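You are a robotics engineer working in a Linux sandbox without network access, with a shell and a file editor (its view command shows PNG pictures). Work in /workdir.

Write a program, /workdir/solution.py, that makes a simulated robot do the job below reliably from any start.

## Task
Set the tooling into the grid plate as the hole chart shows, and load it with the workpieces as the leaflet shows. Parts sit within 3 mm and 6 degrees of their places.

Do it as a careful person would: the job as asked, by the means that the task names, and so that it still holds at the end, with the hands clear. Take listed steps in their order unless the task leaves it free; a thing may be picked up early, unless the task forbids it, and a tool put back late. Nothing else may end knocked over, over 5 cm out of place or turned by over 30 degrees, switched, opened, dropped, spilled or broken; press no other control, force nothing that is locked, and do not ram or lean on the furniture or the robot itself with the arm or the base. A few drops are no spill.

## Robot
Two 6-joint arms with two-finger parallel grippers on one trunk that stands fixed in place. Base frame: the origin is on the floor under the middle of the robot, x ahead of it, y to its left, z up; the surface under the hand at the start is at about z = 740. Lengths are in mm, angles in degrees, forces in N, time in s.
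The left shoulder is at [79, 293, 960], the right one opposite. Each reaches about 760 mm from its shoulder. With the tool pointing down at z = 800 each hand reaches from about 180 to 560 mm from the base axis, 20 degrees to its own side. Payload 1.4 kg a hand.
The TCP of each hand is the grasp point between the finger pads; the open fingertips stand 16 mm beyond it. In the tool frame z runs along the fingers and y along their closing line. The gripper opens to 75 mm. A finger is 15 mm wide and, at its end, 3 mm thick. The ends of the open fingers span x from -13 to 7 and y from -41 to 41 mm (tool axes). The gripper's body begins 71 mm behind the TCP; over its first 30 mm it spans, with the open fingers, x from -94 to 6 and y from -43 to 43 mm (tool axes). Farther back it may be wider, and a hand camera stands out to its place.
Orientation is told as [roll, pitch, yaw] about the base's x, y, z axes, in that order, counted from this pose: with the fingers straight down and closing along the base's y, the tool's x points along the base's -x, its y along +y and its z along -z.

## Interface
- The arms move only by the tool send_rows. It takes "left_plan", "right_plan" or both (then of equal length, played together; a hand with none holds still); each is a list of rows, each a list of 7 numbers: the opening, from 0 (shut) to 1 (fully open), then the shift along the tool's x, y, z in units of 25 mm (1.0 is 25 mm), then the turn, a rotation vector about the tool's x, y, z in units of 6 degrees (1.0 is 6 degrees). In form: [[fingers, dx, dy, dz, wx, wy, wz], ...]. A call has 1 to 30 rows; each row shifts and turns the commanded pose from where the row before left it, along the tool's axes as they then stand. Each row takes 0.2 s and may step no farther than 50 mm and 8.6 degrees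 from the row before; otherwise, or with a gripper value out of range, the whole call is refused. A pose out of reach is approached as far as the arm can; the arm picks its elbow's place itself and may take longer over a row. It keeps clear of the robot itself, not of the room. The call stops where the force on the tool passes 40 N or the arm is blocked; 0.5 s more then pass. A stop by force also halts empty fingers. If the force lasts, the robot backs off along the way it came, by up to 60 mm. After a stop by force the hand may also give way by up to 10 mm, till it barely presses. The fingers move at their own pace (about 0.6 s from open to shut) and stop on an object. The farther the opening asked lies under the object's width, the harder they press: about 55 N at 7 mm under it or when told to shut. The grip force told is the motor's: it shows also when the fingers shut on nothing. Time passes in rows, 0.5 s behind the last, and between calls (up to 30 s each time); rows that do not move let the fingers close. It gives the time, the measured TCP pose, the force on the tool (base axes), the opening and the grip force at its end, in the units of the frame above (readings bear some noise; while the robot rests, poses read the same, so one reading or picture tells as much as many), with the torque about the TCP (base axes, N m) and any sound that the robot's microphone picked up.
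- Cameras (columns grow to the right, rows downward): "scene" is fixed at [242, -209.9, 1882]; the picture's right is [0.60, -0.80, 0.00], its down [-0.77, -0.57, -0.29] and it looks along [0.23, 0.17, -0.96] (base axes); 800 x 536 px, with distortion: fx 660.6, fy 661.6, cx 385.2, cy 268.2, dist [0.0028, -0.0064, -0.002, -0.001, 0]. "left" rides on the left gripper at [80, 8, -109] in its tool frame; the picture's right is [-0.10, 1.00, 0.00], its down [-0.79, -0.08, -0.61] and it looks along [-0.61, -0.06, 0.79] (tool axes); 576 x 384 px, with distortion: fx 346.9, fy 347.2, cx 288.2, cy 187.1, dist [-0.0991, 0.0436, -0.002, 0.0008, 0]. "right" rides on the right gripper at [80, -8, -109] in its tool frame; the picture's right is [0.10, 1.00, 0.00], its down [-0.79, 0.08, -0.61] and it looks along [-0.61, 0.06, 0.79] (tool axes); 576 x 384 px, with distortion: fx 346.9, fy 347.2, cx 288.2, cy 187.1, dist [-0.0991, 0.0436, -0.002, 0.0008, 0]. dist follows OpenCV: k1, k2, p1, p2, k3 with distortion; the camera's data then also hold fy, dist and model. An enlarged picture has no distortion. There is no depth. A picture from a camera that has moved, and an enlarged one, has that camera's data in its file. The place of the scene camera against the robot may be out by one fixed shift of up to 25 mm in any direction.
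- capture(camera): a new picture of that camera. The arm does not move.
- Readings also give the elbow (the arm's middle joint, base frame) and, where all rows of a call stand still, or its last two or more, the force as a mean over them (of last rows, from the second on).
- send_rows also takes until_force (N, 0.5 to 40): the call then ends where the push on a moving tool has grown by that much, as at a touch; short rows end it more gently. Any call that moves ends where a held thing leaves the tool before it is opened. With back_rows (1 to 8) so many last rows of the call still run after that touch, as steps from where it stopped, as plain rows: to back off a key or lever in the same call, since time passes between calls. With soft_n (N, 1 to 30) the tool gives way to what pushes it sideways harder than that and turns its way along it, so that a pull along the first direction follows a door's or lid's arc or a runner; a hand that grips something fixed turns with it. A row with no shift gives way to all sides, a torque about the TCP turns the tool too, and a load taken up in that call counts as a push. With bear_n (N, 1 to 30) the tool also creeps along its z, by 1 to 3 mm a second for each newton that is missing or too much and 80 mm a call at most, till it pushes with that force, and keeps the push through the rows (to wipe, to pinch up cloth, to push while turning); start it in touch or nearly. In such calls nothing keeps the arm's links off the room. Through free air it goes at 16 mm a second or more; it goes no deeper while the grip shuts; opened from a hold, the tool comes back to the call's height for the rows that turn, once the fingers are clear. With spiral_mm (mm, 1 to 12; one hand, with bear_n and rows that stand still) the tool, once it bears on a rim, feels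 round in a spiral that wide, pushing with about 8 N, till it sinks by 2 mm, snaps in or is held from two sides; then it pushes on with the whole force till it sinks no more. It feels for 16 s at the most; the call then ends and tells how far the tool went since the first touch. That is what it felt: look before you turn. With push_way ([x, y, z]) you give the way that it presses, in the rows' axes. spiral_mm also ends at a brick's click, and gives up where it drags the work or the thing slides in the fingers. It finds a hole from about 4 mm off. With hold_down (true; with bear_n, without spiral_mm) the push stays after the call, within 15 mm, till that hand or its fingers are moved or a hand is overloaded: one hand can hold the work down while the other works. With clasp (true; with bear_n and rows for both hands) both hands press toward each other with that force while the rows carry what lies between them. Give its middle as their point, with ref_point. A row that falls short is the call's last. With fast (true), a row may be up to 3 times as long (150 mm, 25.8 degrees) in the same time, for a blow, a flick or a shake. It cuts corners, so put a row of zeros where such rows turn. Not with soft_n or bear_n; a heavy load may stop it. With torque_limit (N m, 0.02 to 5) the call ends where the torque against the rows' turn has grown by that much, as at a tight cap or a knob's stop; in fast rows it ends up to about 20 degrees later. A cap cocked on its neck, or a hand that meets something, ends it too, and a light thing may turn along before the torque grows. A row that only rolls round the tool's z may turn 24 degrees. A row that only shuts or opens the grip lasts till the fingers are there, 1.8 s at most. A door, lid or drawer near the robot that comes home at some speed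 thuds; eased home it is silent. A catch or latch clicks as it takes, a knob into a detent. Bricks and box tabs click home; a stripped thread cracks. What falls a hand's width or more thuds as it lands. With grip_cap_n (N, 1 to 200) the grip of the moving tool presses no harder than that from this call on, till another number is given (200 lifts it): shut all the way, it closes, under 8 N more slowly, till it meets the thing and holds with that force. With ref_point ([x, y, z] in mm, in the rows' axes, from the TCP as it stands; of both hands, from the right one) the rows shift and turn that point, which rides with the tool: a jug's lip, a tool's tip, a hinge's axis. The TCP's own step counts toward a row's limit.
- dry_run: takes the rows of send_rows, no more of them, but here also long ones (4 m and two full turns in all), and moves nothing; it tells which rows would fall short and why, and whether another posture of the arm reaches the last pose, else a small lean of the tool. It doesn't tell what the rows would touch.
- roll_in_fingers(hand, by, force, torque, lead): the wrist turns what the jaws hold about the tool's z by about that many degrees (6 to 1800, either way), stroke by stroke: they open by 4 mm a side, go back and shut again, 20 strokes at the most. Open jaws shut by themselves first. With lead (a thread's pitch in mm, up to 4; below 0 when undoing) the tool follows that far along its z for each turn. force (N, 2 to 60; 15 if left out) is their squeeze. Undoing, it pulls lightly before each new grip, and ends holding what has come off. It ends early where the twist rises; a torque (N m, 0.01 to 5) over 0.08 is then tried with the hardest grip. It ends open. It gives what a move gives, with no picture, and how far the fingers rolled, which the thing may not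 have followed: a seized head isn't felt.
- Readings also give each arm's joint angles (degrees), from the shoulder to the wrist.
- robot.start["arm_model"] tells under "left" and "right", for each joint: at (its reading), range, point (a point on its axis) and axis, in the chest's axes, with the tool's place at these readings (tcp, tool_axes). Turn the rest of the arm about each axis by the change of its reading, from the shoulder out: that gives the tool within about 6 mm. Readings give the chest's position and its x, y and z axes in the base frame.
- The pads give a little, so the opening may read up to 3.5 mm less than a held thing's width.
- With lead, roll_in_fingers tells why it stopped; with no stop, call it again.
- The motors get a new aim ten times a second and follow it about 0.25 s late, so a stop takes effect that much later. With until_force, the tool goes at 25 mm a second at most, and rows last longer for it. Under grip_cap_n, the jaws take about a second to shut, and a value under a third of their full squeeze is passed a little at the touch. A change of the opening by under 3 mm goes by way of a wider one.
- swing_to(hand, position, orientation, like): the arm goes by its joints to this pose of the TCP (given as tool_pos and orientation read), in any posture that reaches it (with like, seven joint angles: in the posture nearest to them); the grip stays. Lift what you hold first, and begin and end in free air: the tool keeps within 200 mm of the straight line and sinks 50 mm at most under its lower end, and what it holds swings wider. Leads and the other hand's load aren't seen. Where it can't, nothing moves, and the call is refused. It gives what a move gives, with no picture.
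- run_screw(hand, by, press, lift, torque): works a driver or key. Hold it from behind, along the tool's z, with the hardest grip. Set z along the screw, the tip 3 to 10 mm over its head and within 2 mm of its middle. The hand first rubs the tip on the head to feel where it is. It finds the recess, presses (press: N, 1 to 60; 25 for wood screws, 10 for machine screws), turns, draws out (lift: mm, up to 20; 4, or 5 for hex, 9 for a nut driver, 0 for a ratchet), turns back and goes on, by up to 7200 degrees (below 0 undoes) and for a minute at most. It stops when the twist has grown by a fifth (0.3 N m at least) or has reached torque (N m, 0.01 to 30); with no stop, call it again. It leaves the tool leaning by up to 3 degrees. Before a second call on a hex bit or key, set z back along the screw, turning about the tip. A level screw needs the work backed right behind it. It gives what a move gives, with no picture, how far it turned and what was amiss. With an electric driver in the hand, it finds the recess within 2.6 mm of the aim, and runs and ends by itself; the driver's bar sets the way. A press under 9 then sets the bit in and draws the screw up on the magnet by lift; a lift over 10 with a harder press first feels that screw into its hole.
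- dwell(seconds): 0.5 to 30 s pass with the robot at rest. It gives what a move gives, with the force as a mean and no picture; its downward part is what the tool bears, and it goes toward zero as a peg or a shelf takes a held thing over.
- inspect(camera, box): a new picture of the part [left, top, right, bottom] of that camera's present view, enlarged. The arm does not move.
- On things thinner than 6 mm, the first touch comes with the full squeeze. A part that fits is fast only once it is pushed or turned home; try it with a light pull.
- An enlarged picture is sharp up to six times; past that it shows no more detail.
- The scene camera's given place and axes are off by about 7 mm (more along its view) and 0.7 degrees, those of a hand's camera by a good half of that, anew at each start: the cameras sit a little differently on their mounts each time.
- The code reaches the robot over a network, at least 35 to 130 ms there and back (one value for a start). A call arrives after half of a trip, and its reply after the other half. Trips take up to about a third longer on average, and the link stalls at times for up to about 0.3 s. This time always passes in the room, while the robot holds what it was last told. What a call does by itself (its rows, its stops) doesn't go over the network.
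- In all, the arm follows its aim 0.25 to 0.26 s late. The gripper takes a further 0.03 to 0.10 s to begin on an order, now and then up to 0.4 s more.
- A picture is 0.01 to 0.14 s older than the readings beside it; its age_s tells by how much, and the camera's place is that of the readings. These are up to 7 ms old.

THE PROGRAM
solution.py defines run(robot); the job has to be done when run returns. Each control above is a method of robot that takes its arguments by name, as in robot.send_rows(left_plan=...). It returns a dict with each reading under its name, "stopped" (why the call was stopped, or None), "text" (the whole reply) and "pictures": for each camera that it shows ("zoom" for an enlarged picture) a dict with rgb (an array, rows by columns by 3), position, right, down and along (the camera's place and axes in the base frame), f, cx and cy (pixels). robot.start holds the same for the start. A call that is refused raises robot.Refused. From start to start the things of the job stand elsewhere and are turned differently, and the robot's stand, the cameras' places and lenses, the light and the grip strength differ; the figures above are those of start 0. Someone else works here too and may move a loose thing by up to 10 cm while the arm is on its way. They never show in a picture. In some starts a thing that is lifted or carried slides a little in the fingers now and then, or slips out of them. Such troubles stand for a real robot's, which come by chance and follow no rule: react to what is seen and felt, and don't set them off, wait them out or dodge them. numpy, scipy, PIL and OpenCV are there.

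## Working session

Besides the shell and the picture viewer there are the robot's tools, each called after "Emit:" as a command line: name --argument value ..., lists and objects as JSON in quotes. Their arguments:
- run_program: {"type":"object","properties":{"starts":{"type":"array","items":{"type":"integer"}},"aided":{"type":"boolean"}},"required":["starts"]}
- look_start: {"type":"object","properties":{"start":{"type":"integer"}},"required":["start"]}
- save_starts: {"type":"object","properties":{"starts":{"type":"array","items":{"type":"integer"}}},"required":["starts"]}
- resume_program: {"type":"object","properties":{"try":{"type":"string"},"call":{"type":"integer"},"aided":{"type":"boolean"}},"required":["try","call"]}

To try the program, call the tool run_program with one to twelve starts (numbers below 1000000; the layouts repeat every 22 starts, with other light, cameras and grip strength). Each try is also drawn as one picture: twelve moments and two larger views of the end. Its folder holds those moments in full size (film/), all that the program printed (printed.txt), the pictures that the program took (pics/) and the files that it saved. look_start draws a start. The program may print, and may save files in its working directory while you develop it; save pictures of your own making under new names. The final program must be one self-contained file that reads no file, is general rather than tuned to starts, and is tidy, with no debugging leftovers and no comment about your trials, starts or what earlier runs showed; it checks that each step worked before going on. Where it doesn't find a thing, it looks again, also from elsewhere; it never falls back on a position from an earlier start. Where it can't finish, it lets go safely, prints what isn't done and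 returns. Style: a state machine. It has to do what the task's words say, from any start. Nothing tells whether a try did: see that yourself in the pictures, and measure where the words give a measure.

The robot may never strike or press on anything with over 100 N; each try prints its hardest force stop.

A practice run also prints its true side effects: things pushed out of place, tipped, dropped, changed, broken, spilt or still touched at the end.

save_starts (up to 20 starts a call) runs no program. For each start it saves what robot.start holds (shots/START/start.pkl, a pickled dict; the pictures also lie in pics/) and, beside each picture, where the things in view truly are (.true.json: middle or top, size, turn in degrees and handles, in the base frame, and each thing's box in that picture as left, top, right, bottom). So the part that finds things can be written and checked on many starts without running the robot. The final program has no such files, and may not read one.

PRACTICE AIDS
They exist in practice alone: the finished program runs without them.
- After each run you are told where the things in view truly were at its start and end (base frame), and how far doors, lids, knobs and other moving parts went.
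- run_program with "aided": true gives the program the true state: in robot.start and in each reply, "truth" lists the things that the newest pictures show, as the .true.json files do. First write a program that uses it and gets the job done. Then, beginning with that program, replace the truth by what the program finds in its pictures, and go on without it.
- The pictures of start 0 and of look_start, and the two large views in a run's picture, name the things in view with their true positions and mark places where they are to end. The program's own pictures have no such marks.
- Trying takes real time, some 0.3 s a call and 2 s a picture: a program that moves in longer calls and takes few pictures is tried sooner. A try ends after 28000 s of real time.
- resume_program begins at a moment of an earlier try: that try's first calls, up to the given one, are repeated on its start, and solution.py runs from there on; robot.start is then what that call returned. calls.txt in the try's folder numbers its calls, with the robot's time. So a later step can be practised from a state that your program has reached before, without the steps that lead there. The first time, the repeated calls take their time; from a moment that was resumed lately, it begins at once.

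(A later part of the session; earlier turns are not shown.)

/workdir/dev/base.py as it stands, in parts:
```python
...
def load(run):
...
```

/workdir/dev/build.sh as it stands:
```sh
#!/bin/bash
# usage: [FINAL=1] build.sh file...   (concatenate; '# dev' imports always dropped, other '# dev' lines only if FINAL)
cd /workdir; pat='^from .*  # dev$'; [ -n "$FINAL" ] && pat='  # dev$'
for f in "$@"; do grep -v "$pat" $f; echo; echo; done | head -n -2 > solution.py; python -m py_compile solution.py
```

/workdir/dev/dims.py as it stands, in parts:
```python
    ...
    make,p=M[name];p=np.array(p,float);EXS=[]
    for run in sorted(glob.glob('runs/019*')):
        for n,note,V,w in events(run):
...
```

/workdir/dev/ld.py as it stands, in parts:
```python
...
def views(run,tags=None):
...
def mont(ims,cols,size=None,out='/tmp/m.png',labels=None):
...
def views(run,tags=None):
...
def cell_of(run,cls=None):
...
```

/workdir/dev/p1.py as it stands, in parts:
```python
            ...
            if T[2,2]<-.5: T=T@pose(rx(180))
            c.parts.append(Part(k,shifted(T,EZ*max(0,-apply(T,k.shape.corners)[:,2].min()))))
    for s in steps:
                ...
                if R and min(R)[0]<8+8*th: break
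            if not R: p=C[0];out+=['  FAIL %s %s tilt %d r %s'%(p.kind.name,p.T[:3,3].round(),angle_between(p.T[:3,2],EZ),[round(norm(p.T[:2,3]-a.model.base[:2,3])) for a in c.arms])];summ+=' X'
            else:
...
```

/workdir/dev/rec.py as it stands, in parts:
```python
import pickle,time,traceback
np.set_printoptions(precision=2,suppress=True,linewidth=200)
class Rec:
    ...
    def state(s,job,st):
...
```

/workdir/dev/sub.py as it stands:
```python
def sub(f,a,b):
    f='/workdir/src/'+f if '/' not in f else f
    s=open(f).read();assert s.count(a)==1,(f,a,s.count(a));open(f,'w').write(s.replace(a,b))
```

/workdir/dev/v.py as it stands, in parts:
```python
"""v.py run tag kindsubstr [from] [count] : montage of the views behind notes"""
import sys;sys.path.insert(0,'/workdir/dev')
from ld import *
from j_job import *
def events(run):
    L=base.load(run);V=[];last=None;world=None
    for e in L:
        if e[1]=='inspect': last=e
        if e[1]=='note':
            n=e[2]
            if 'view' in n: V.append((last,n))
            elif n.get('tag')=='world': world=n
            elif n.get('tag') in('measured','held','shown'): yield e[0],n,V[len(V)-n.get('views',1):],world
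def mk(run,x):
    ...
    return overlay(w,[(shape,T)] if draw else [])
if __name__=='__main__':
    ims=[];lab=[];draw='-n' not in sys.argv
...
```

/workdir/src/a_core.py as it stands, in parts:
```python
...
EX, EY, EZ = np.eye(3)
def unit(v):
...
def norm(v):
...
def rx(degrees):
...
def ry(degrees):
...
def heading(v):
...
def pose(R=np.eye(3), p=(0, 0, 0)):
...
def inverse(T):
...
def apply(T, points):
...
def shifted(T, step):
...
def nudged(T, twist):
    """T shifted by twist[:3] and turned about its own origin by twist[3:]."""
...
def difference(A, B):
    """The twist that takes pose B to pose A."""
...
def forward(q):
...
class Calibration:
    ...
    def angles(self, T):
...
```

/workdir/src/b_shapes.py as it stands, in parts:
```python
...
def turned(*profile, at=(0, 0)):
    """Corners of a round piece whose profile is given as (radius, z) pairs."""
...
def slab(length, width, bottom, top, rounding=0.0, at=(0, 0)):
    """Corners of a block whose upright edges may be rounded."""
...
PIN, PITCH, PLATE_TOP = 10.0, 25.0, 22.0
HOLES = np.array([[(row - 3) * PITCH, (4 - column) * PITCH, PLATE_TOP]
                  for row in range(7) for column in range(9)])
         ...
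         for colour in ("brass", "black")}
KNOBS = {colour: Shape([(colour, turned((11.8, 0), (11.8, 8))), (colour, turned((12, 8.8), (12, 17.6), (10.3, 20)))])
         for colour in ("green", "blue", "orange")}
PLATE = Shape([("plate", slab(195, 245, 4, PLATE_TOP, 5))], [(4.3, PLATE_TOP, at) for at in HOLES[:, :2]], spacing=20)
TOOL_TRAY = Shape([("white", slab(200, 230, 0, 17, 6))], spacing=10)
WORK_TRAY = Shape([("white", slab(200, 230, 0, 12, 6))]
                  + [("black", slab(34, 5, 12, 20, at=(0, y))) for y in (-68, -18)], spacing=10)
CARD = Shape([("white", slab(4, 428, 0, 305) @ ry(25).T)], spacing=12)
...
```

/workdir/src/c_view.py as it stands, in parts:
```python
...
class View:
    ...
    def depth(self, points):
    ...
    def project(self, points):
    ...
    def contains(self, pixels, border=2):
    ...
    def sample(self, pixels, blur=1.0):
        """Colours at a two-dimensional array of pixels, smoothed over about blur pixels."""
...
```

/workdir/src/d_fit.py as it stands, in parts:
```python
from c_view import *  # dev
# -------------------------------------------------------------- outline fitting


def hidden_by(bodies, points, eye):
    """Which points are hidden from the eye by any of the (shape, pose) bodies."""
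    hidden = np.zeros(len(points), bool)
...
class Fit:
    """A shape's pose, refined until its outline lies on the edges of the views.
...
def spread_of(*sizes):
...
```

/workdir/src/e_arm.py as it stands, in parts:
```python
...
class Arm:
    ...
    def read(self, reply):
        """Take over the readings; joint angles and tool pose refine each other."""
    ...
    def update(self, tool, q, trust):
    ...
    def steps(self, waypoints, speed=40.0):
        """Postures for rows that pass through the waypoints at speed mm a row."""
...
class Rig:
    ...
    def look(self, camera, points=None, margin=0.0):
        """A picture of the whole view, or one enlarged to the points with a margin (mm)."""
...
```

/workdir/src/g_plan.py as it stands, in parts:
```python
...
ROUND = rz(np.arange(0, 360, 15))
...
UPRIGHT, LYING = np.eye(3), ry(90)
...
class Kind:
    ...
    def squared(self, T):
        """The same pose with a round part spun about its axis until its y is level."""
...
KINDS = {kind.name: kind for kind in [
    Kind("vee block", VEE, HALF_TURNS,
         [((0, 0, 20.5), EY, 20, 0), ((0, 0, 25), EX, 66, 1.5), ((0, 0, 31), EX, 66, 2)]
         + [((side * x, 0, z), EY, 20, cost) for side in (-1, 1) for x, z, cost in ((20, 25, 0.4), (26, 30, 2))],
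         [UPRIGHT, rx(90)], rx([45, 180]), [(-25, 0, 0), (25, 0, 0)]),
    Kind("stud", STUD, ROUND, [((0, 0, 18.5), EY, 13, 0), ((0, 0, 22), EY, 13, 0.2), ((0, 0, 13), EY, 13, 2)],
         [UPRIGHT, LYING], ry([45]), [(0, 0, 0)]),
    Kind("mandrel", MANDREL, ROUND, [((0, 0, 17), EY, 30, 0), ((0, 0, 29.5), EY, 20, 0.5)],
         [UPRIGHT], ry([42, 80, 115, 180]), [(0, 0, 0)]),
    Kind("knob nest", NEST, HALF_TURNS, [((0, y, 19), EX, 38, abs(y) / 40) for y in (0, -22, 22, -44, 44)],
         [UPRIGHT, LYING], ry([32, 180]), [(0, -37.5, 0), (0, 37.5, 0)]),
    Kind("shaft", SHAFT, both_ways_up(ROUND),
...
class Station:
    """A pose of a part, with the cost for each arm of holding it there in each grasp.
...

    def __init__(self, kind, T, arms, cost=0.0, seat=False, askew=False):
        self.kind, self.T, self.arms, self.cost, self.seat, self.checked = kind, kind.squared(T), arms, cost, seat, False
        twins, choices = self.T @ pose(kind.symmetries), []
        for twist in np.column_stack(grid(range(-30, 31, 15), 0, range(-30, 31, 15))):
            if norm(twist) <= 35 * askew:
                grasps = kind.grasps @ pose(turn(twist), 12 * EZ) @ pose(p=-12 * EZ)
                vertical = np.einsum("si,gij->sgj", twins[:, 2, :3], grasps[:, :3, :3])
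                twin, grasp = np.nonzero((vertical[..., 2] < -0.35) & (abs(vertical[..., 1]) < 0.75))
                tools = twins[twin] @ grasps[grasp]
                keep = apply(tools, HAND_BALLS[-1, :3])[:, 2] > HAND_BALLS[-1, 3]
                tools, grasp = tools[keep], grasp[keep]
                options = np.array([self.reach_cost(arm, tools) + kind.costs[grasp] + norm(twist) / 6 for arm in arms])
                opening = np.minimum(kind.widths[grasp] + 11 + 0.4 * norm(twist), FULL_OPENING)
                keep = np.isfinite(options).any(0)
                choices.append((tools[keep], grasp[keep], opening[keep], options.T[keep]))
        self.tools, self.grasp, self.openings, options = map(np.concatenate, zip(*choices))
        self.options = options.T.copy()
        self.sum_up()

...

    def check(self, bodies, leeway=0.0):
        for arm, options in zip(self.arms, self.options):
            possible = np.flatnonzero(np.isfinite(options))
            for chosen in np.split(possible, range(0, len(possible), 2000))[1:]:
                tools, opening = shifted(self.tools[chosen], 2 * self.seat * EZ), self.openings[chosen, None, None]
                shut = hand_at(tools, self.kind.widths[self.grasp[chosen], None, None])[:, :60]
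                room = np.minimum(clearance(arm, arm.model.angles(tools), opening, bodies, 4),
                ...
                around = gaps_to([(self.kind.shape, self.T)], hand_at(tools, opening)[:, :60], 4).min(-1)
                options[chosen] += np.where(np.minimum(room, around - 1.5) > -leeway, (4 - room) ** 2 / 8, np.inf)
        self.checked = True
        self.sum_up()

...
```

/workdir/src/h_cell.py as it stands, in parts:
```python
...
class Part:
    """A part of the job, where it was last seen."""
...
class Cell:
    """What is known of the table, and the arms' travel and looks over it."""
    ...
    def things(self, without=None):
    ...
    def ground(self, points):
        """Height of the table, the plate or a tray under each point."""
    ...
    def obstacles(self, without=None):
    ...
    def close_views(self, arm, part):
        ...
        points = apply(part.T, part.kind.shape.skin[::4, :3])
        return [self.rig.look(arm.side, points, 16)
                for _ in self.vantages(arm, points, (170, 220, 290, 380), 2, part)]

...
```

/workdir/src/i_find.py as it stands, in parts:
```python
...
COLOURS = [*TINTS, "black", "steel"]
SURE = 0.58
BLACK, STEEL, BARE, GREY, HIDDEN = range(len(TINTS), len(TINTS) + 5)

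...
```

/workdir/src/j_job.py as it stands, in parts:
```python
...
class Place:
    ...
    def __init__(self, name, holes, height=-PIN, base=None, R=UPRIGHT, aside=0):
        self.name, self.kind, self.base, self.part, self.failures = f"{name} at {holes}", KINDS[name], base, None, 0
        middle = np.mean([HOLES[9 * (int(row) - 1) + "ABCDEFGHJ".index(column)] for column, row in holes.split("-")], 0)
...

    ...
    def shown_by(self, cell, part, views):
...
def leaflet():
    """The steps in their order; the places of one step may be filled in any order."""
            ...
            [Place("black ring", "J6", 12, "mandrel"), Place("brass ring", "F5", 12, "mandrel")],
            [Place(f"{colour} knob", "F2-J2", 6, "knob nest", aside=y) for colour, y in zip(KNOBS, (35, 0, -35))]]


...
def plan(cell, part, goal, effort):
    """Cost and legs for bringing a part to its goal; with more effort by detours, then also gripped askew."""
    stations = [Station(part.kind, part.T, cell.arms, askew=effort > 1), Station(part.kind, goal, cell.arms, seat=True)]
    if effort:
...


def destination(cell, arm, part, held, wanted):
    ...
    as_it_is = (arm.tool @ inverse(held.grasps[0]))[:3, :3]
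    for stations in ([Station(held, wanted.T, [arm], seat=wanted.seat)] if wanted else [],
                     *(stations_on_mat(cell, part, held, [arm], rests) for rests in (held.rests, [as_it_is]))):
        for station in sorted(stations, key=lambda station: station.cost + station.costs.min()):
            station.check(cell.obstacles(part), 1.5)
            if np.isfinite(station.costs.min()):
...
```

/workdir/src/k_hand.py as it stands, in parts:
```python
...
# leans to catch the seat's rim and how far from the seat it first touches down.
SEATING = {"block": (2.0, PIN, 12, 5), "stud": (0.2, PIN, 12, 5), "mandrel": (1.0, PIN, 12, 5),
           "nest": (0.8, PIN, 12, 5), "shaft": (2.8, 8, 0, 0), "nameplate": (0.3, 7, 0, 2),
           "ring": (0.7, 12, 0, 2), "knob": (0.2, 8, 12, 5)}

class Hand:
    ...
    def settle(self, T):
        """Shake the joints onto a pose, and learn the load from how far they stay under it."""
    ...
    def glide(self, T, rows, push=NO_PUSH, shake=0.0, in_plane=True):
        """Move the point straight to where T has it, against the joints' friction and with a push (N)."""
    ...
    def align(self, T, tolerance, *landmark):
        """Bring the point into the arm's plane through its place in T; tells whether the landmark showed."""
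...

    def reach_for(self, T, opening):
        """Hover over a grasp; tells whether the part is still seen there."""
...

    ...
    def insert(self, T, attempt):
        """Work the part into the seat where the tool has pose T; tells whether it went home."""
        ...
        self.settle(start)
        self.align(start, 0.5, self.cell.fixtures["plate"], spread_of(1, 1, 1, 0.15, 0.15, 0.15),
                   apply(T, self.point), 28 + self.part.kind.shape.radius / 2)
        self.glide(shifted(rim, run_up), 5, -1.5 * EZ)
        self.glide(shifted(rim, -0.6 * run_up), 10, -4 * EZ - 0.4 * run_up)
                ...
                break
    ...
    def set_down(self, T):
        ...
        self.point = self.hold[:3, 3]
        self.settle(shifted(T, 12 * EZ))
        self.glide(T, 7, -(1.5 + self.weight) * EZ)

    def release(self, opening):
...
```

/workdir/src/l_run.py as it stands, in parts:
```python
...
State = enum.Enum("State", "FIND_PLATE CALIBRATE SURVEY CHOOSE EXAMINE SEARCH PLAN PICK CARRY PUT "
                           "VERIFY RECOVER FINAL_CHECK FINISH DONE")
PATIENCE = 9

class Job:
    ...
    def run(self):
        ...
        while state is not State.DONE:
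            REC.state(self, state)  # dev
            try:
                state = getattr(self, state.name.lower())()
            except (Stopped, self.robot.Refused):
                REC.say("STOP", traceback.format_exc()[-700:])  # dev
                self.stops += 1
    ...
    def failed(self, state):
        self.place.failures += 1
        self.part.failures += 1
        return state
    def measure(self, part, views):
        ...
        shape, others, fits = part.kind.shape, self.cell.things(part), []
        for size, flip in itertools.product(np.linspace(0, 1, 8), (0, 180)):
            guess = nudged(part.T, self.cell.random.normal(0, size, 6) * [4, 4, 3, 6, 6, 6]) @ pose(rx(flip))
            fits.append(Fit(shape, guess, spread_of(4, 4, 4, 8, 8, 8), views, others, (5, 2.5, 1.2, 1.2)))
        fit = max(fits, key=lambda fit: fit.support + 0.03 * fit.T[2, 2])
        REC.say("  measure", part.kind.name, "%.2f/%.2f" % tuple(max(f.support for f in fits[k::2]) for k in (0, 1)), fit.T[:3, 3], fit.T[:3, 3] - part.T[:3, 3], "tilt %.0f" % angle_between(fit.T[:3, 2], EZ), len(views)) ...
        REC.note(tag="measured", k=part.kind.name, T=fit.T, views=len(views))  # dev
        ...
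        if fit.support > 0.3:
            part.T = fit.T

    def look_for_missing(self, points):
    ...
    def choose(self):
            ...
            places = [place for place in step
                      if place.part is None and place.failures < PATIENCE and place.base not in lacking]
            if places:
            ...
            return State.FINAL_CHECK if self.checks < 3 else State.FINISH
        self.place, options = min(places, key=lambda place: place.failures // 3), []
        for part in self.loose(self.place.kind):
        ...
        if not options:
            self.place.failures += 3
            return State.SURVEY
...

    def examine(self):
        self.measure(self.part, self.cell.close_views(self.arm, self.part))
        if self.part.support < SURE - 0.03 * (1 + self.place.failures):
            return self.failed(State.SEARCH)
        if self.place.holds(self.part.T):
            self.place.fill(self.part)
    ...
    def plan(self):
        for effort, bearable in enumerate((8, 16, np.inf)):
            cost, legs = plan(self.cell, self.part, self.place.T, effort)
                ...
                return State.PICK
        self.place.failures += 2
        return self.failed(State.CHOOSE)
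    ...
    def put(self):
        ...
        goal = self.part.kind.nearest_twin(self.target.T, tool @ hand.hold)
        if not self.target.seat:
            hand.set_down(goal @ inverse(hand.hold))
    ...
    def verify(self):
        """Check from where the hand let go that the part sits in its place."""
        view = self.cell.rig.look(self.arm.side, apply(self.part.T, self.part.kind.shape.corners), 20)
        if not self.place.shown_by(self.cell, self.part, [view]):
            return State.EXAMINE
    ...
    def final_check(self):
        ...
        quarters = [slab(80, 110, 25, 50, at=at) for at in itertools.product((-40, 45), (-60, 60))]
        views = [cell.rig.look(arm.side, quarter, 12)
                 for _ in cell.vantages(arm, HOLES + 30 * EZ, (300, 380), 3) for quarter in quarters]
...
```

```bash
cd /workdir && python - <<'E'
import sys;sys.path.insert(0,'dev')
from sub import sub
sub('b_shapes.py','''turned((11.8, 0), (11.8, 8))), (colour, turned((12, 8.8), (12, 17.6), (10.3, 20)))])
''','''turned((11.8, 0), (11.8, 7.5))),
                        (colour, turned((12, 8.8), (12, 17.9), (10.2, 20)))])
''')
sub('j_job.py','"F2-J2", 6, "knob nest"','"F2-J2", 7, "knob nest"')
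sub('k_hand.py','"knob": (0.2, 8, 12, 5)','"knob": (0.2, 7, 12, 5)')
open('src/h_cell.py','a').write('''
    def register(self, view):
        """Correct the pose of a view by the plate's holes, if it shows enough of them."""
        shape, T = self.fixtures["plate"]
        if view.contains(view.project(HOLES)).sum() > 4:
            view.doubt = 0.02
            fit = Fit(shape, T, spread_of(1, 1, 1, 0.1, 0.1, 0.1), [view], self.things()[1:], (4, 2, 1))
            view.T, view.doubt = (T @ inverse(fit.T) @ view.T, 0.3) if fit.support > SURE else (view.T, 1.0)
        return view
''')
sub('i_find.py','SURE = 0.58\n','')
sub('d_fit.py','''-- outline fitting

''','''-- outline fitting

SURE = 0.58

''')
sub('h_cell.py','[self.rig.look(arm.side, points, 16)\n','[self.register(self.rig.look(arm.side, points, 16))\n')
open('src/d_fit.py','a').write('''

def knurl_lead(view, T):
    """How much more ribbed a knob's side looks at its upper end than at its lower end."""
    eye = apply(inverse(T), view.eye)
    around, z = np.meshgrid(heading(eye) + np.arange(-45, 45.1, 1.5), np.outer([1, -1], np.arange(3, 6.6, 0.5)))
    side = np.stack([12 * np.cos(np.radians(around)), 12 * np.sin(np.radians(around)), z], -1)
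    light = np.log(view.sample(view.project(apply(T, side))).max(-1) + 10).reshape(2, -1, len(around[0])).mean(1)
    upper, lower = np.median(abs(light[:, 3:-3] - (light[:, 6:] + light[:, :-6]) / 2), 1)
    return (upper - lower) * (1 - unit(eye)[2] ** 2)
''')
E
cat > /tmp/k2.py <<'E'
import sys;sys.path.insert(0,'/workdir/dev')
from v import *
import collections,glob
def cell_at(run,w,c=None):
    c=c or bare_cell(run)
    for a in c.arms: a.model.__dict__.update(w['m'][a.side]);a.aim,a.grip,a.load,a.q,a.slack=w['arms'][a.side];a.reading=forward(a.q)
    S=dict(zip(w['fx'],(PLATE,TOOL_TRAY,WORK_TRAY,CARD,CARD)));c.fixtures={n:(S[n],T) for n,T in w['fx'].items()}
    c.parts=[Part(KINDS[k],T,.7) for k,T,f in w['parts']];c.greys,c.tints,c.mat=w['greys'],w['tints'],w['mat'];return c
def bare_cell(run):
    class Rb: start=dict(pickle.load(open(run+'/log.pkl','rb'))[3]);Refused=KeyError
    return Cell(Rb)
E
python - <<'E'
s=open('/workdir/dev/v.py').read();k=open('/tmp/k2.py').read();k=k[k.index('def cell_at'):]
open('/workdir/dev/v.py','w').write(s.replace("if __name__",k+"if __name__").replace('from j_job import *','from l_run import *\nimport glob,time\nREC.say=lambda *a:None'))
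E
cat > /tmp/k2.py <<'E'
import sys;sys.path.insert(0,'/workdir/dev')
from v import *
D=collections.defaultdict(list);K=[]
PL=[p for s in leaflet() for p in s]
for run in glob.glob('runs/019*'):
    c=bare_cell(run)
    for n,note,V,w in events(run):
        if 700<n<3290: continue
        if note['tag']=='measured' and note['k'].endswith('knob'): K.append(100*sum(knurl_lead(mk(run,x),note['T']) for x in V))
        if note['tag']=='shown':
            cell_at(run,w,c);pl=min((p for p in PL if p.kind.name==note['k']),key=lambda p:norm((p.T-note['T'])[:3,3]))
            part=c.parts[w['part']] if len(V)==1 else c.parts[w['filled'][PL.index(pl)]];part.T=pl.T
            vs=[c.register(mk(run,x)) for x in V]
            f=Fit(pl.kind.shape,pl.T,spread_of(1.5,1.5,1.5,2,2,2),vs,c.things(part))
            D[note['k'].split()[-1],len(V)].append([*difference(f.T,pl.T),f.support,np.mean([v.doubt<1 for v in vs])])
for k in D: A=np.array(D[k]);print(k,len(A),A.mean(0),'max',norm(A[:,:3]).max().round(1),norm(A[:,3:6]).max().round(1),A[:,6].min().round(2))
print(np.array(K))
E
python /tmp/k2.py
```

```text
('block', 1) 8 [ 0.77 -0.02 -0.1  -0.16 -0.06 -0.19  0.83  1.  ] max 1.7 1.1 0.77
('stud', 1) 16 [ 0.1  -0.12  0.15 -0.06 -0.05 -0.09  0.72  1.  ] max 1.3 0.5 0.64
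('mandrel', 1) 8 [ 0.25 -0.27  0.11  0.07  0.02  0.09  0.71  1.  ] max 0.8 0.6 0.66
('nest', 1) 4 [-0.12 -0.06 -0.31 -0.   -0.08 -0.1   0.83  1.  ] max 0.8 0.4 0.82
('shaft', 1) 4 [ 0.13 -1.28  0.02  0.13  0.08 -0.14  0.75  1.  ] max 2.9 0.9 0.72
('nameplate', 1) 4 [-0.55  0.05 -0.34  0.03 -0.16 -0.42  0.8   1.  ] max 1.5 0.8 0.78
('ring', 1) 8 [ 0.64 -0.13 -0.66  0.02  0.44 -0.02  0.78  1.  ] max 2.6 1.8 0.75
('knob', 1) 10 [-0.16 -0.27 -0.   -0.21  0.6  -0.16  0.72  1.  ] max 2.0 2.7 0.6
('shaft', 12) 2 [ 0.25 -1.5  -0.28 -0.14 -0.23 -0.29  0.73  1.  ] max 1.7 0.9 0.72
('nameplate', 12) 2 [-0.79 -0.23 -0.18 -0.05  0.26 -0.58  0.81  1.  ] max 1.2 0.6 0.81
('ring', 12) 4 [ 0.08 -0.54 -0.38  0.32  0.82 -1.33  0.8   1.  ] max 1.0 3.4 0.78
('knob', 12) 6 [-0.61 -0.49  0.16 -0.37 -0.05  0.42  0.71  1.  ] max 1.1 1.6 0.68
[0.45 3.12 3.03 1.04 2.46 3.21 3.61 3.89 3.53 1.34 3.67 1.88]
```

```bash
cd /workdir && for s in 10 5; do awk '/^PUT/{p=/shaft|nameplate/} /^VERIFY/{p=0} p' runs/019_start$s/log.txt | sed -E 's/ +/ /g' | cut -c1-100; done; for k in "vee" "stud" "mandrel" "nest" "shaft" "nameplate" "ring" "knob at"; do echo -n "$k: "; awk -v k="$k" '/^[A-Z]/{p=($1=="PUT" && index($0,k))} p&&/settle/{printf "%.1f ", $(NF-1)+$NF}' runs/019_start{10,12,5}/log.txt; echo; done;  awk '/^[A-Z]/{p=($1=="PICK")} p&&/settle/{printf "%.1f ", $NF}' runs/019_start{10,12}/log.txt
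```

```text
PUT call 521 t=802 cpu=73 mem=218 shaft at A6-D6
 hold 0.67 (first 0.67) [ 1.26 0.13 -0.45 0.04 -0.54 -0.16] opening 23.2
 approach cost -2.4 way 1, reverse -1.6
 settle [ 0.17 0.24 -0.43] load 2.8 +0.2
 sight 0.83 [-0.42 0.37 -0.81]
 align -0.28
 glide [-3.14 0.23 -6.4 ] [-0.38 0.78 0.24] [-6.1 -2.6 -2.2]
 glide [-3. -0.32 -7.27] [-0.51 0.64 0.19] [-1.5 0. -1.7]
 glide [-2.38 -1.14 -5.5 ] [-0.54 0.33 -0.25] [-0.4 0.5 -0.6]
 glide [-2.12 -1.14 -1.01] [-0.42 -0.03 -0.25] [3.1 1.5 2. ]
 INSERT shaft 0 rise -1.0 [ 17. 59. -26. -51. 8. -107.]
 glide [-1.47 -1.43 -4.74] [-0.08 0.51 -0.13] [ 3. 1. -1.5]
PUT call 552 t=856 cpu=77 mem=218 nameplate at A2-D3
 hold 0.82 (first 0.82) [ 0.02 0.02 0.01 0.14 -0.24 -0.04] opening 39.0
 approach cost -2.4 way 1, reverse -1.6
 settle [ 1.69 1.98 -0.02] load 0.3 +0.1
 sight 0.84 [-0.62 1.01 -0.84]
 align -0.32
 glide [-4.69 -0.06 -5.7 ] [-0.64 0.91 -0.02] [-0.6 -0.4 0.3]
 glide [-3.59 -0.39 -8.85] [-0.78 0.56 0.03] [ 3.9 0.7 -0.1]
 glide [-3.57 -1.78 -5.46] [-1.2 0.33 -0. ] [2.4 1.4 1.1]
 glide [-2.25 -1.75 -2.06] [-1.15 0.15 0.17] [0.5 0.2 1.9]
 INSERT nameplate 0 rise -2.1 [ 19. 52. -14. -41. 11. -108.]
 glide [-1.27 0.11 -3.9 ] [-0.03 0.08 0.01] [-0.3 -0.2 -2. ]
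PUT call 438 t=672 cpu=53 mem=223 shaft at A6-D6
 hold 0.72 (first 0.72) [ 0.54 0.1 1.06 -0.05 0.03 0.2 ] opening 22.9
 approach cost -2.4 way 1, reverse -1.6
 settle [-0.2 0.72 -1.58] load 2.8 +0.2
 sight 0.83 [-2.27 0.35 -1.39]
 align -2.66
 sight 0.84 [-1.47 -0.09 -1.97]
 align -1.44
 sight 0.85 [-1.66 0.16 -1.04]
 align -1.44
 sight 0.84 [-1.47 0.05 -1.35]
 align -0.78
 sight 0.85 [-1.49 0.05 -1.25]
 align -0.47
 glide [-3.03 0.39 -2.27] [-0.35 0.69 -0.36] [-6.1 -3.8 -0.3]
 glide [-4.46 0.38 -5.5 ] [-0.52 0.92 -0.37] [1.4 0.6 0.5]
 glide [-1.27 -0.6 -6.41] [-0.3 0.36 -0.56] [4.9 3.2 0.8]
 glide [-1.25 -1.08 -1.91] [-0.07 -0.26 -0.5 ] [7.1 6.2 1.2]
 INSERT shaft 0 rise -1.9 [ 38. 65. -31. -84. 18. 52.]
 glide [-1.54 -1.06 -6.61] [-0.47 0.37 -0.06] [ 7.2 4. -2.8]
PUT call 476 t=727 cpu=57 mem=223 nameplate at A2-D3
 hold 0.79 (first 0.78) [-0.05 0.01 0.06 0.01 -0.01 0. ] opening 38.8
 approach cost -2.4 way 1, reverse -1.6
 settle [-0.83 2.74 2.33] load 0.3 +0.0
 sight 0.81 [-1.23 0.79 -0.46]
 align -0.41
 glide [-1.13 1.33 -2.6 ] [-0.22 0.24 0. ] [-2.6 -2.6 1.4]
 glide [-0.25 1.15 -9.05] [-0.01 -0.13 0.09] [2.5 2.3 1.4]
 glide [-0.99 0.62 -5.88] [-0.44 0.14 0.05] [-2.7 -1.2 2.7]
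 glide [-0.72 0.46 -1.98] [-0.11 -0.28 -0.14] [3.8 4.2 3. ]
 INSERT nameplate 0 rise -2.0 [ 37. 65. -35. -65. 38. 37.]
 glide [-2.01 0.86 -5.32] [-0.32 0.44 0. ] [ 0.6 0.6 -2.3]
vee: 2.6 3.2 2.8 3.0 2.7 2.9 2.8 
stud: 0.7 0.7 0.6 0.1 0.5 0.8 0.6 0.5 0.2 0.5 0.4 0.8 0.5 
mandrel: 0.8 0.9 0.3 0.7 0.6 0.4 
nest: 1.5 1.1 1.1 
shaft: 3.0 3.0 3.0 
nameplate: 0.4 0.4 0.3 
ring: 1.3 1.3 1.1 0.9 0.4 0.8 
knob at: 0.3 0.6 0.8 0.4 0.6 1.0 0.8 0.3 0.6 0.3 
0.2 0.4 0.2 0.6 0.2 0.3 0.2 0.6 0.1 0.5 0.2 0.3 0.5 0.3 0.3 -0.1 0.4 -0.1 0.3 0.0 -0.1 0.8 0.4 -0.4 0.5 0.4 0.2 -0.0 0.2 0.4 0.0 0.5 -0.0 0.4 0.3 0.4 
```

```bash
cd /workdir && python - <<'E'
import sys;sys.path.insert(0,'dev')
from sub import sub
sub('k_hand.py','''{"block": (2.0, PIN, 12, 5), "stud": (0.2, PIN, 12, 5), "mandrel": (1.0, PIN, 12, 5),
           "nest": (0.8, PIN, 12, 5), "shaft": (2.8, 8, 0, 0), "nameplate": (0.3, 7, 0, 2),
           "ring": (0.7, 12, 0, 2), "knob": (0.2, 7, 12, 5)}''','''{"block": (2.8, PIN, 12, 5), "stud": (0.5, PIN, 12, 5), "mandrel": (0.6, PIN, 12, 5),
           "nest": (1.2, PIN, 12, 5), "shaft": (3.0, 0, 0, 0), "nameplate": (0.4, 7, 0, 2),
           "ring": (1.0, 12, 0, 2), "knob": (0.5, 7, 12, 5)}''')
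sub('k_hand.py','''        self.align(start, 0.5, self.cell.fixtures["plate"], spread_of(1, 1, 1, 0.15, 0.15, 0.15),
                   apply(T, self.point), 28 + self.part.kind.shape.radius / 2)
''','''        self.align_on_plate(start)
''')
sub('k_hand.py','''    def reach_for(''','''    def align_on_plate(self, T):
        self.align(T, 0.5, self.cell.fixtures["plate"], spread_of(1, 1, 1, 0.15, 0.15, 0.15),
                   [*apply(T, self.point)[:2], PLATE_TOP - PIN], 28 + self.part.kind.shape.radius / 2)

    def reach_for(''')
sub('k_hand.py','''        self.settle(shifted(T, 12 * EZ))
        self.glide(T, 7, -(1.5 + self.weight) * EZ)
''','''        self.settle(shifted(T, 15 * EZ))
        if self.cell.ground(apply(T, self.point)) > 0:
            self.align_on_plate(shifted(T, 15 * EZ))
        self.glide(T, 8)
        self.glide(self.tool, 4, -(0.7 + self.weight / 2) * EZ)
''')
sub('l_run.py','''        for size, flip in itertools.product(np.linspace(0, 1, 8), (0, 180)):
            guess = nudged(part.T, self.cell.random.normal(0, size, 6) * [4, 4, 3, 6, 6, 6]) @ pose(rx(flip))
            fits.append(Fit(shape, guess, spread_of(4, 4, 4, 8, 8, 8), views, others, (5, 2.5, 1.2, 1.2)))
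        fit = max(fits, key=lambda fit: fit.support + 0.03 * fit.T[2, 2])
''','''        for size in np.arange(0, 3, 0.08):
            guess = nudged(part.T, self.cell.random.normal(0, size, 6) * [4, 4, 1.5, 5, 5, 8])
            fits += [Fit(shape, guess @ pose(rx(flip)), spread_of(4, 4, 4, 8, 8, 8), views, others,
                         (5 + size, 2.5, 1.2, 1.2)) for flip in (0, 180)]
            if size > 0.5 and max(fit.support for fit in fits) > SURE + 0.05:
                break
        fit = max(fits, key=lambda fit: fit.support + (0.02 * fit.T[2, 2] + sum(5 * knurl_lead(view, fit.T) for view in views)
                                                       if shape in KNOBS.values() else 0))
''')
sub('l_run.py','''    def examine(self):
''','''    def examine(self):
        self.place.tries += 1
        if self.place.tries > PATIENCE:
            return State.CHOOSE
''')
s=open('src/l_run.py').read()
s=s.replace('''        self.place.failures += 1
        self.part.failures += 1''','''        self.part.failures += 1''').replace('place.failures < PATIENCE','place.tries < PATIENCE').replace('place.failures // 3','place.tries // 4').replace('self.place.failures += 3','self.place.tries += 5').replace('0.03 * (1 + self.place.failures)','0.015 * (1 + self.place.tries)').replace('self.place.failures += 2','self.place.tries += 3').replace('PATIENCE = 9','PATIENCE = 14')
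s=s.replace('''        view = self.cell.rig.look(self.arm.side, apply(self.part.T, self.part.kind.shape.corners), 20)
        if not self.place.shown_by(self.cell, self.part, [view]):''','''        view = self.cell.rig.look(self.arm.side, apply(self.part.T, self.part.kind.shape.corners), 20)
        if not self.place.shown_by(self.cell, self.part, [self.cell.register(view)]):''').replace('views = [cell.rig.look(arm.side, quarter, 12)','views = [cell.register(cell.rig.look(arm.side, quarter, 12))')
s=s.replace('if not self.target.seat:','if not (self.target.seat and hand.depth):')
s=s.replace('''            REC.state(self, state)  # dev
''','''            REC.state(self, state)  # dev
            if REC.t > 2000: break  # dev
''').replace('traceback.format_exc()[-700:]','[f.name for f in traceback.extract_tb(sys.exc_info()[2])[1:]], sys.exc_info()[1], self.arm and self.arm.q.round()')
open('src/l_run.py','w').write(s)
sub('j_job.py','self.part, self.failures =','self.part, self.tries =')
sub('/workdir/dev/rec.py','import pickle,','import sys,pickle,')
E
cat dev/f2.py | head -20; python - <<'E'
import pickle,numpy as np
np.set_printoptions(precision=2,suppress=True)
for st in (57,50):
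    fx,P=pickle.load(open('/tmp/found%d.pkl'%st,'rb'))
    for n,T in P:
        if n in('stud','mandrel') and T[2,2]<.9: print(st,n,T[:3,3],T[:3,2])
E
```

```text
import sys,glob,time,pickle;sys.path.insert(0,'/workdir/dev')
from ld import *
from i_find import *
ims=[];lab=[]
for a in sys.argv[1:]:
    st,*pts=a.split(':');run=glob.glob('runs/01[5-9]_start'+st)[-1]
    V=views(run,('survey',));c=cell_of(run);F=Finder(c,V);F.find_fixtures()
    if pts==['s']: pts=['%d,%d'%tuple(apply(c.trunk,t['centre'])[:2]) for t in c.truth if 'stud' in t['name']];print(pts)
    for p in pts:
        X=np.array([*map(float,p.split(',')),15]);W=[v for v in V if v.contains(v.project(X),5)][:6];row=[]
        for v in W:
            F.label(v);m=v.project(X);r=int(150*v.f/v.depth(X))
            row+=[cv2.getRectSubPix(v.rgb,(r,r),tuple(m))[::-1,::-1],cv2.getRectSubPix(LUT[F.labels[v]],(r//2,r//2),tuple(m/2))[::-1,::-1]]
        ims+=row+[np.zeros((9,9,3),np.uint8)]*(12-len(row));lab+=[st+' '+p]+['']*11
mont(ims,12,(150,150),labels=lab)
57 stud [117.73 139.     5.66] [0.57 0.82 0.02]
57 stud [140.23 158.43   5.79] [ 0.99 -0.1   0.01]
50 mandrel [113.24 364.17  16.47] [0.69 0.17 0.71]
```

```bash
cd /workdir && cat > /tmp/c1.py <<'E'
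import sys;sys.path.insert(0,'/workdir/dev')
from v import *
ims=[]
for st,X in ((57,(128,148,8)),(50,(113,364,16))):
    run=glob.glob('runs/01[5-7]_start%d'%st)[-1];X=np.array(X,float)
    W=sorted([v for v in views(run,('survey',)) if v.contains(v.project(X),40)],key=lambda v:v.depth(X))[:3]
    for v in W:
        m=v.project(X);r=int(130*v.f/v.depth(X));ims.append(cv2.getRectSubPix(v.rgb,(r,r),tuple(m))[::-1,::-1])
mont(ims,3,(330,330))
E
python /tmp/c1.py
```

```text
(no output)
```

View /tmp/m.png

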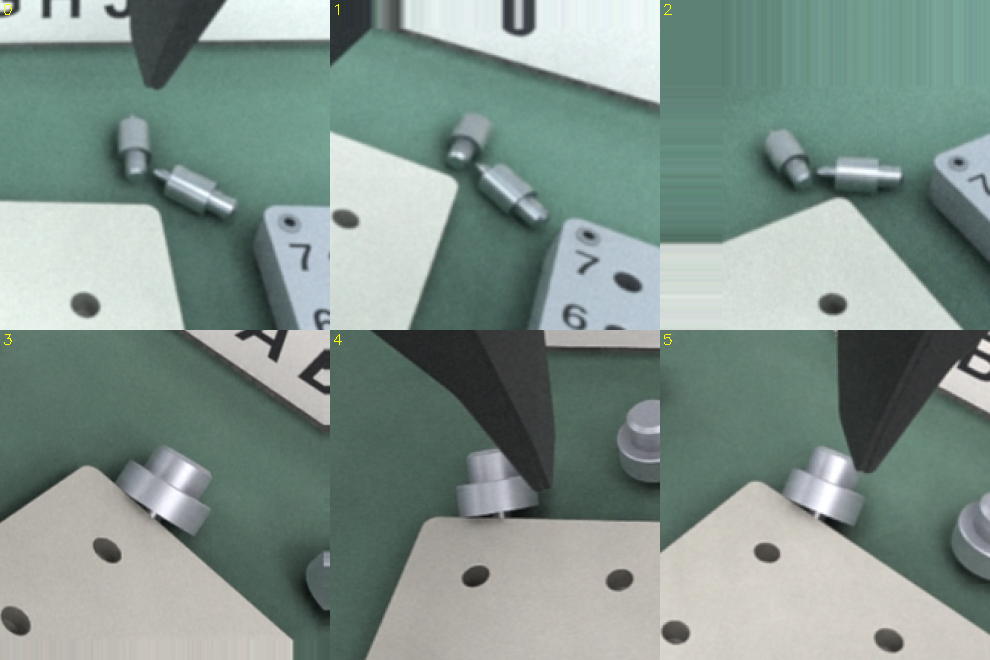

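```bash
cd /workdir && python - <<'E'
import sys;sys.path.insert(0,'dev')
from sub import sub
sub('g_plan.py','[UPRIGHT], ry([42, 80, 115, 180])','[UPRIGHT, ry(42)], ry([80, 115, 180])')
sub('g_plan.py','[UPRIGHT, LYING], ry([32, 180])','[UPRIGHT, LYING, ry(32)], ry([180])')
sub('/workdir/dev/p1.py','[:,2].min()))))','[:,2].min())),.7))')
sub('/workdir/dev/p1.py',"summ+=' X'","summ+=' X';S=Station(p.kind,p.T,c.arms,askew=True);n0=np.isfinite(S.options).sum(1);S.check(c.obstacles(p));out+=['   options %s -> %s'%(n0,np.isfinite(S.options).sum(1))]")
E
export OMP_NUM_THREADS=1; python dev/p1.py -50 57 & python dev/p1.py -50 50; wait
```

```text
50  38s  l0 ll12 l0 l0 l0 l*7 l2 ll9 l2 l1 r4 r2 r*13 l2 r2 r1
57  39s  l0 l1 l0 l2 ll11 X r2 l1 l1 l3 r3 r2 l2 r1 l1 r1
  FAIL stud [118. 139.   7.] tilt 89 r [593, 776]
   options [9640    0] -> [0 0]
```

```bash
cd /workdir && python - <<'E'
import sys;sys.path.insert(0,'dev')
from sub import sub
sub('g_plan.py','''STUD, ROUND, [((0, 0, 18.5), EY, 13, 0), ((0, 0, 22), EY, 13, 0.2), ((0, 0, 13), EY, 13, 2)],''','''STUD, ROUND,
         [((0, 0, 18.5), EY, 13, 0), ((0, 0, 22), EY, 13, 0.2), ((0, 0, 13), EY, 13, 2), ((0, 0, 16.5), EZ, 33, 3)],''')
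E
cat > /tmp/p2.py <<'E'
import sys;sys.path.insert(0,'/workdir/dev')
from v import *
st='57';run=glob.glob('runs/01[5-7]_start'+st)[0];c=cell_of(run);fx,P=pickle.load(open('/tmp/found%s.pkl'%st,'rb'))
c.fixtures={n:(c.fixtures[n][0],T) for n,T in fx.items()};c.mat=slab(680,1240,0,0,at=(-40,0));steps=leaflet()
print({n:(T[:3,3].round(),heading(T[:3,0]).round()) for n,T in fx.items()},c.arms[0].model.base[:3,3])
c.parts=[Part(p.kind,p.T,1) for p in steps[0]+steps[1][:3]]
T=[T for n,T in P if abs(T[0,3]-117.7)<.2][0];p=Part(KINDS['stud'],shifted(T,.8*EZ),1)
for name,B in [('none',[])]+[(n,[b]) for n,b in c.fixtures.items()][:4]+[('vee',[c.parts[0].body]),('all',c.obstacles())]:
    out=[]
    for lee in (0,2,4):
        S=Station(p.kind,p.T,c.arms,askew=True);S.check(B,lee);out+=[np.isfinite(S.options).sum(),S.options.min().round(1)]
    t=S.tools[S.options[0].argmin()];print(name,*out,p.kind.widths[S.grasp[S.options[0].argmin()]],c.arms[0].model.angles(t).round())
E
python /tmp/p2.py
```

```text
{'plate': (array([ 0.,  0., 13.]), np.float64(0.0)), 'tool tray': (array([  2., 272.,   8.]), np.float64(-0.0)), 'work tray': (array([   2., -285.,   10.]), np.float64(-4.0)), 'chart': (array([272., 214., 138.]), np.float64(2.0)), 'leaflet': (array([ 251., -260.,  138.]), np.float64(12.0))} [-468.35  227.94  219.62]
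none 40 6.2 376 5.1 1065 5.1 33 [ -4.  61. -19. -81. -21. -22.]
plate 12 13.2 185 6.7 829 6.2 13 [-13.  64. -28. -65.  27.  68.]
tool tray 28 6.6 314 5.1 997 5.1 33 [ -4.  61. -19. -81. -21. -22.]
work tray 40 6.2 376 5.1 1065 5.1 33 [ -4.  61. -19. -81. -21. -22.]
chart 40 6.2 376 5.1 1065 5.1 33 [ -4.  61. -19. -81. -21. -22.]
vee 25 6.2 298 5.1 790 5.1 33 [ -4.  61. -19. -81. -21. -22.]
all 12 13.2 139 8.0 543 6.3 13 [-11.  66. -32. -60.  21.  67.]
```

```bash
cd /workdir && python - <<'E'
import sys;sys.path.insert(0,'dev')
from sub import sub
sub('g_plan.py','def check(self, bodies, leeway=0.0):','def check(self, bodies):')
sub('g_plan.py','> -leeway, ','> -self.leeway, ')
sub('g_plan.py','''seat=False, askew=False):
        self.kind, self.T, self.arms, self.cost, self.seat, self.checked = kind, kind.squared(T), arms, cost, seat, False
''','''seat=False, askew=False, leeway=0.0):
        self.kind, self.T, self.arms, self.cost = kind, kind.squared(T), arms, cost
        self.seat, self.leeway, self.checked = seat, leeway, False
''')
sub('j_job.py','station.check(cell.obstacles(part), 1.5)','station.check(cell.obstacles(part))')
sub('j_job.py','[arm], seat=wanted.seat)','[arm], seat=wanted.seat, leeway=2)')
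sub('j_job.py','askew=effort > 1), Station','askew=effort > 1, leeway=3 * (effort > 2)),\n                Station')
sub('l_run.py','(8, 16, np.inf)','(8, 16, 24, np.inf)')
sub('l_run.py','''            part.T = fit.T
''','''            part.T = shifted(fit.T, max(-apply(fit.T, shape.corners)[:, 2].min(), 0) * EZ)
''')
E
dev/build.sh src/*.py dev/rec.py
```

```text
(no output)
```

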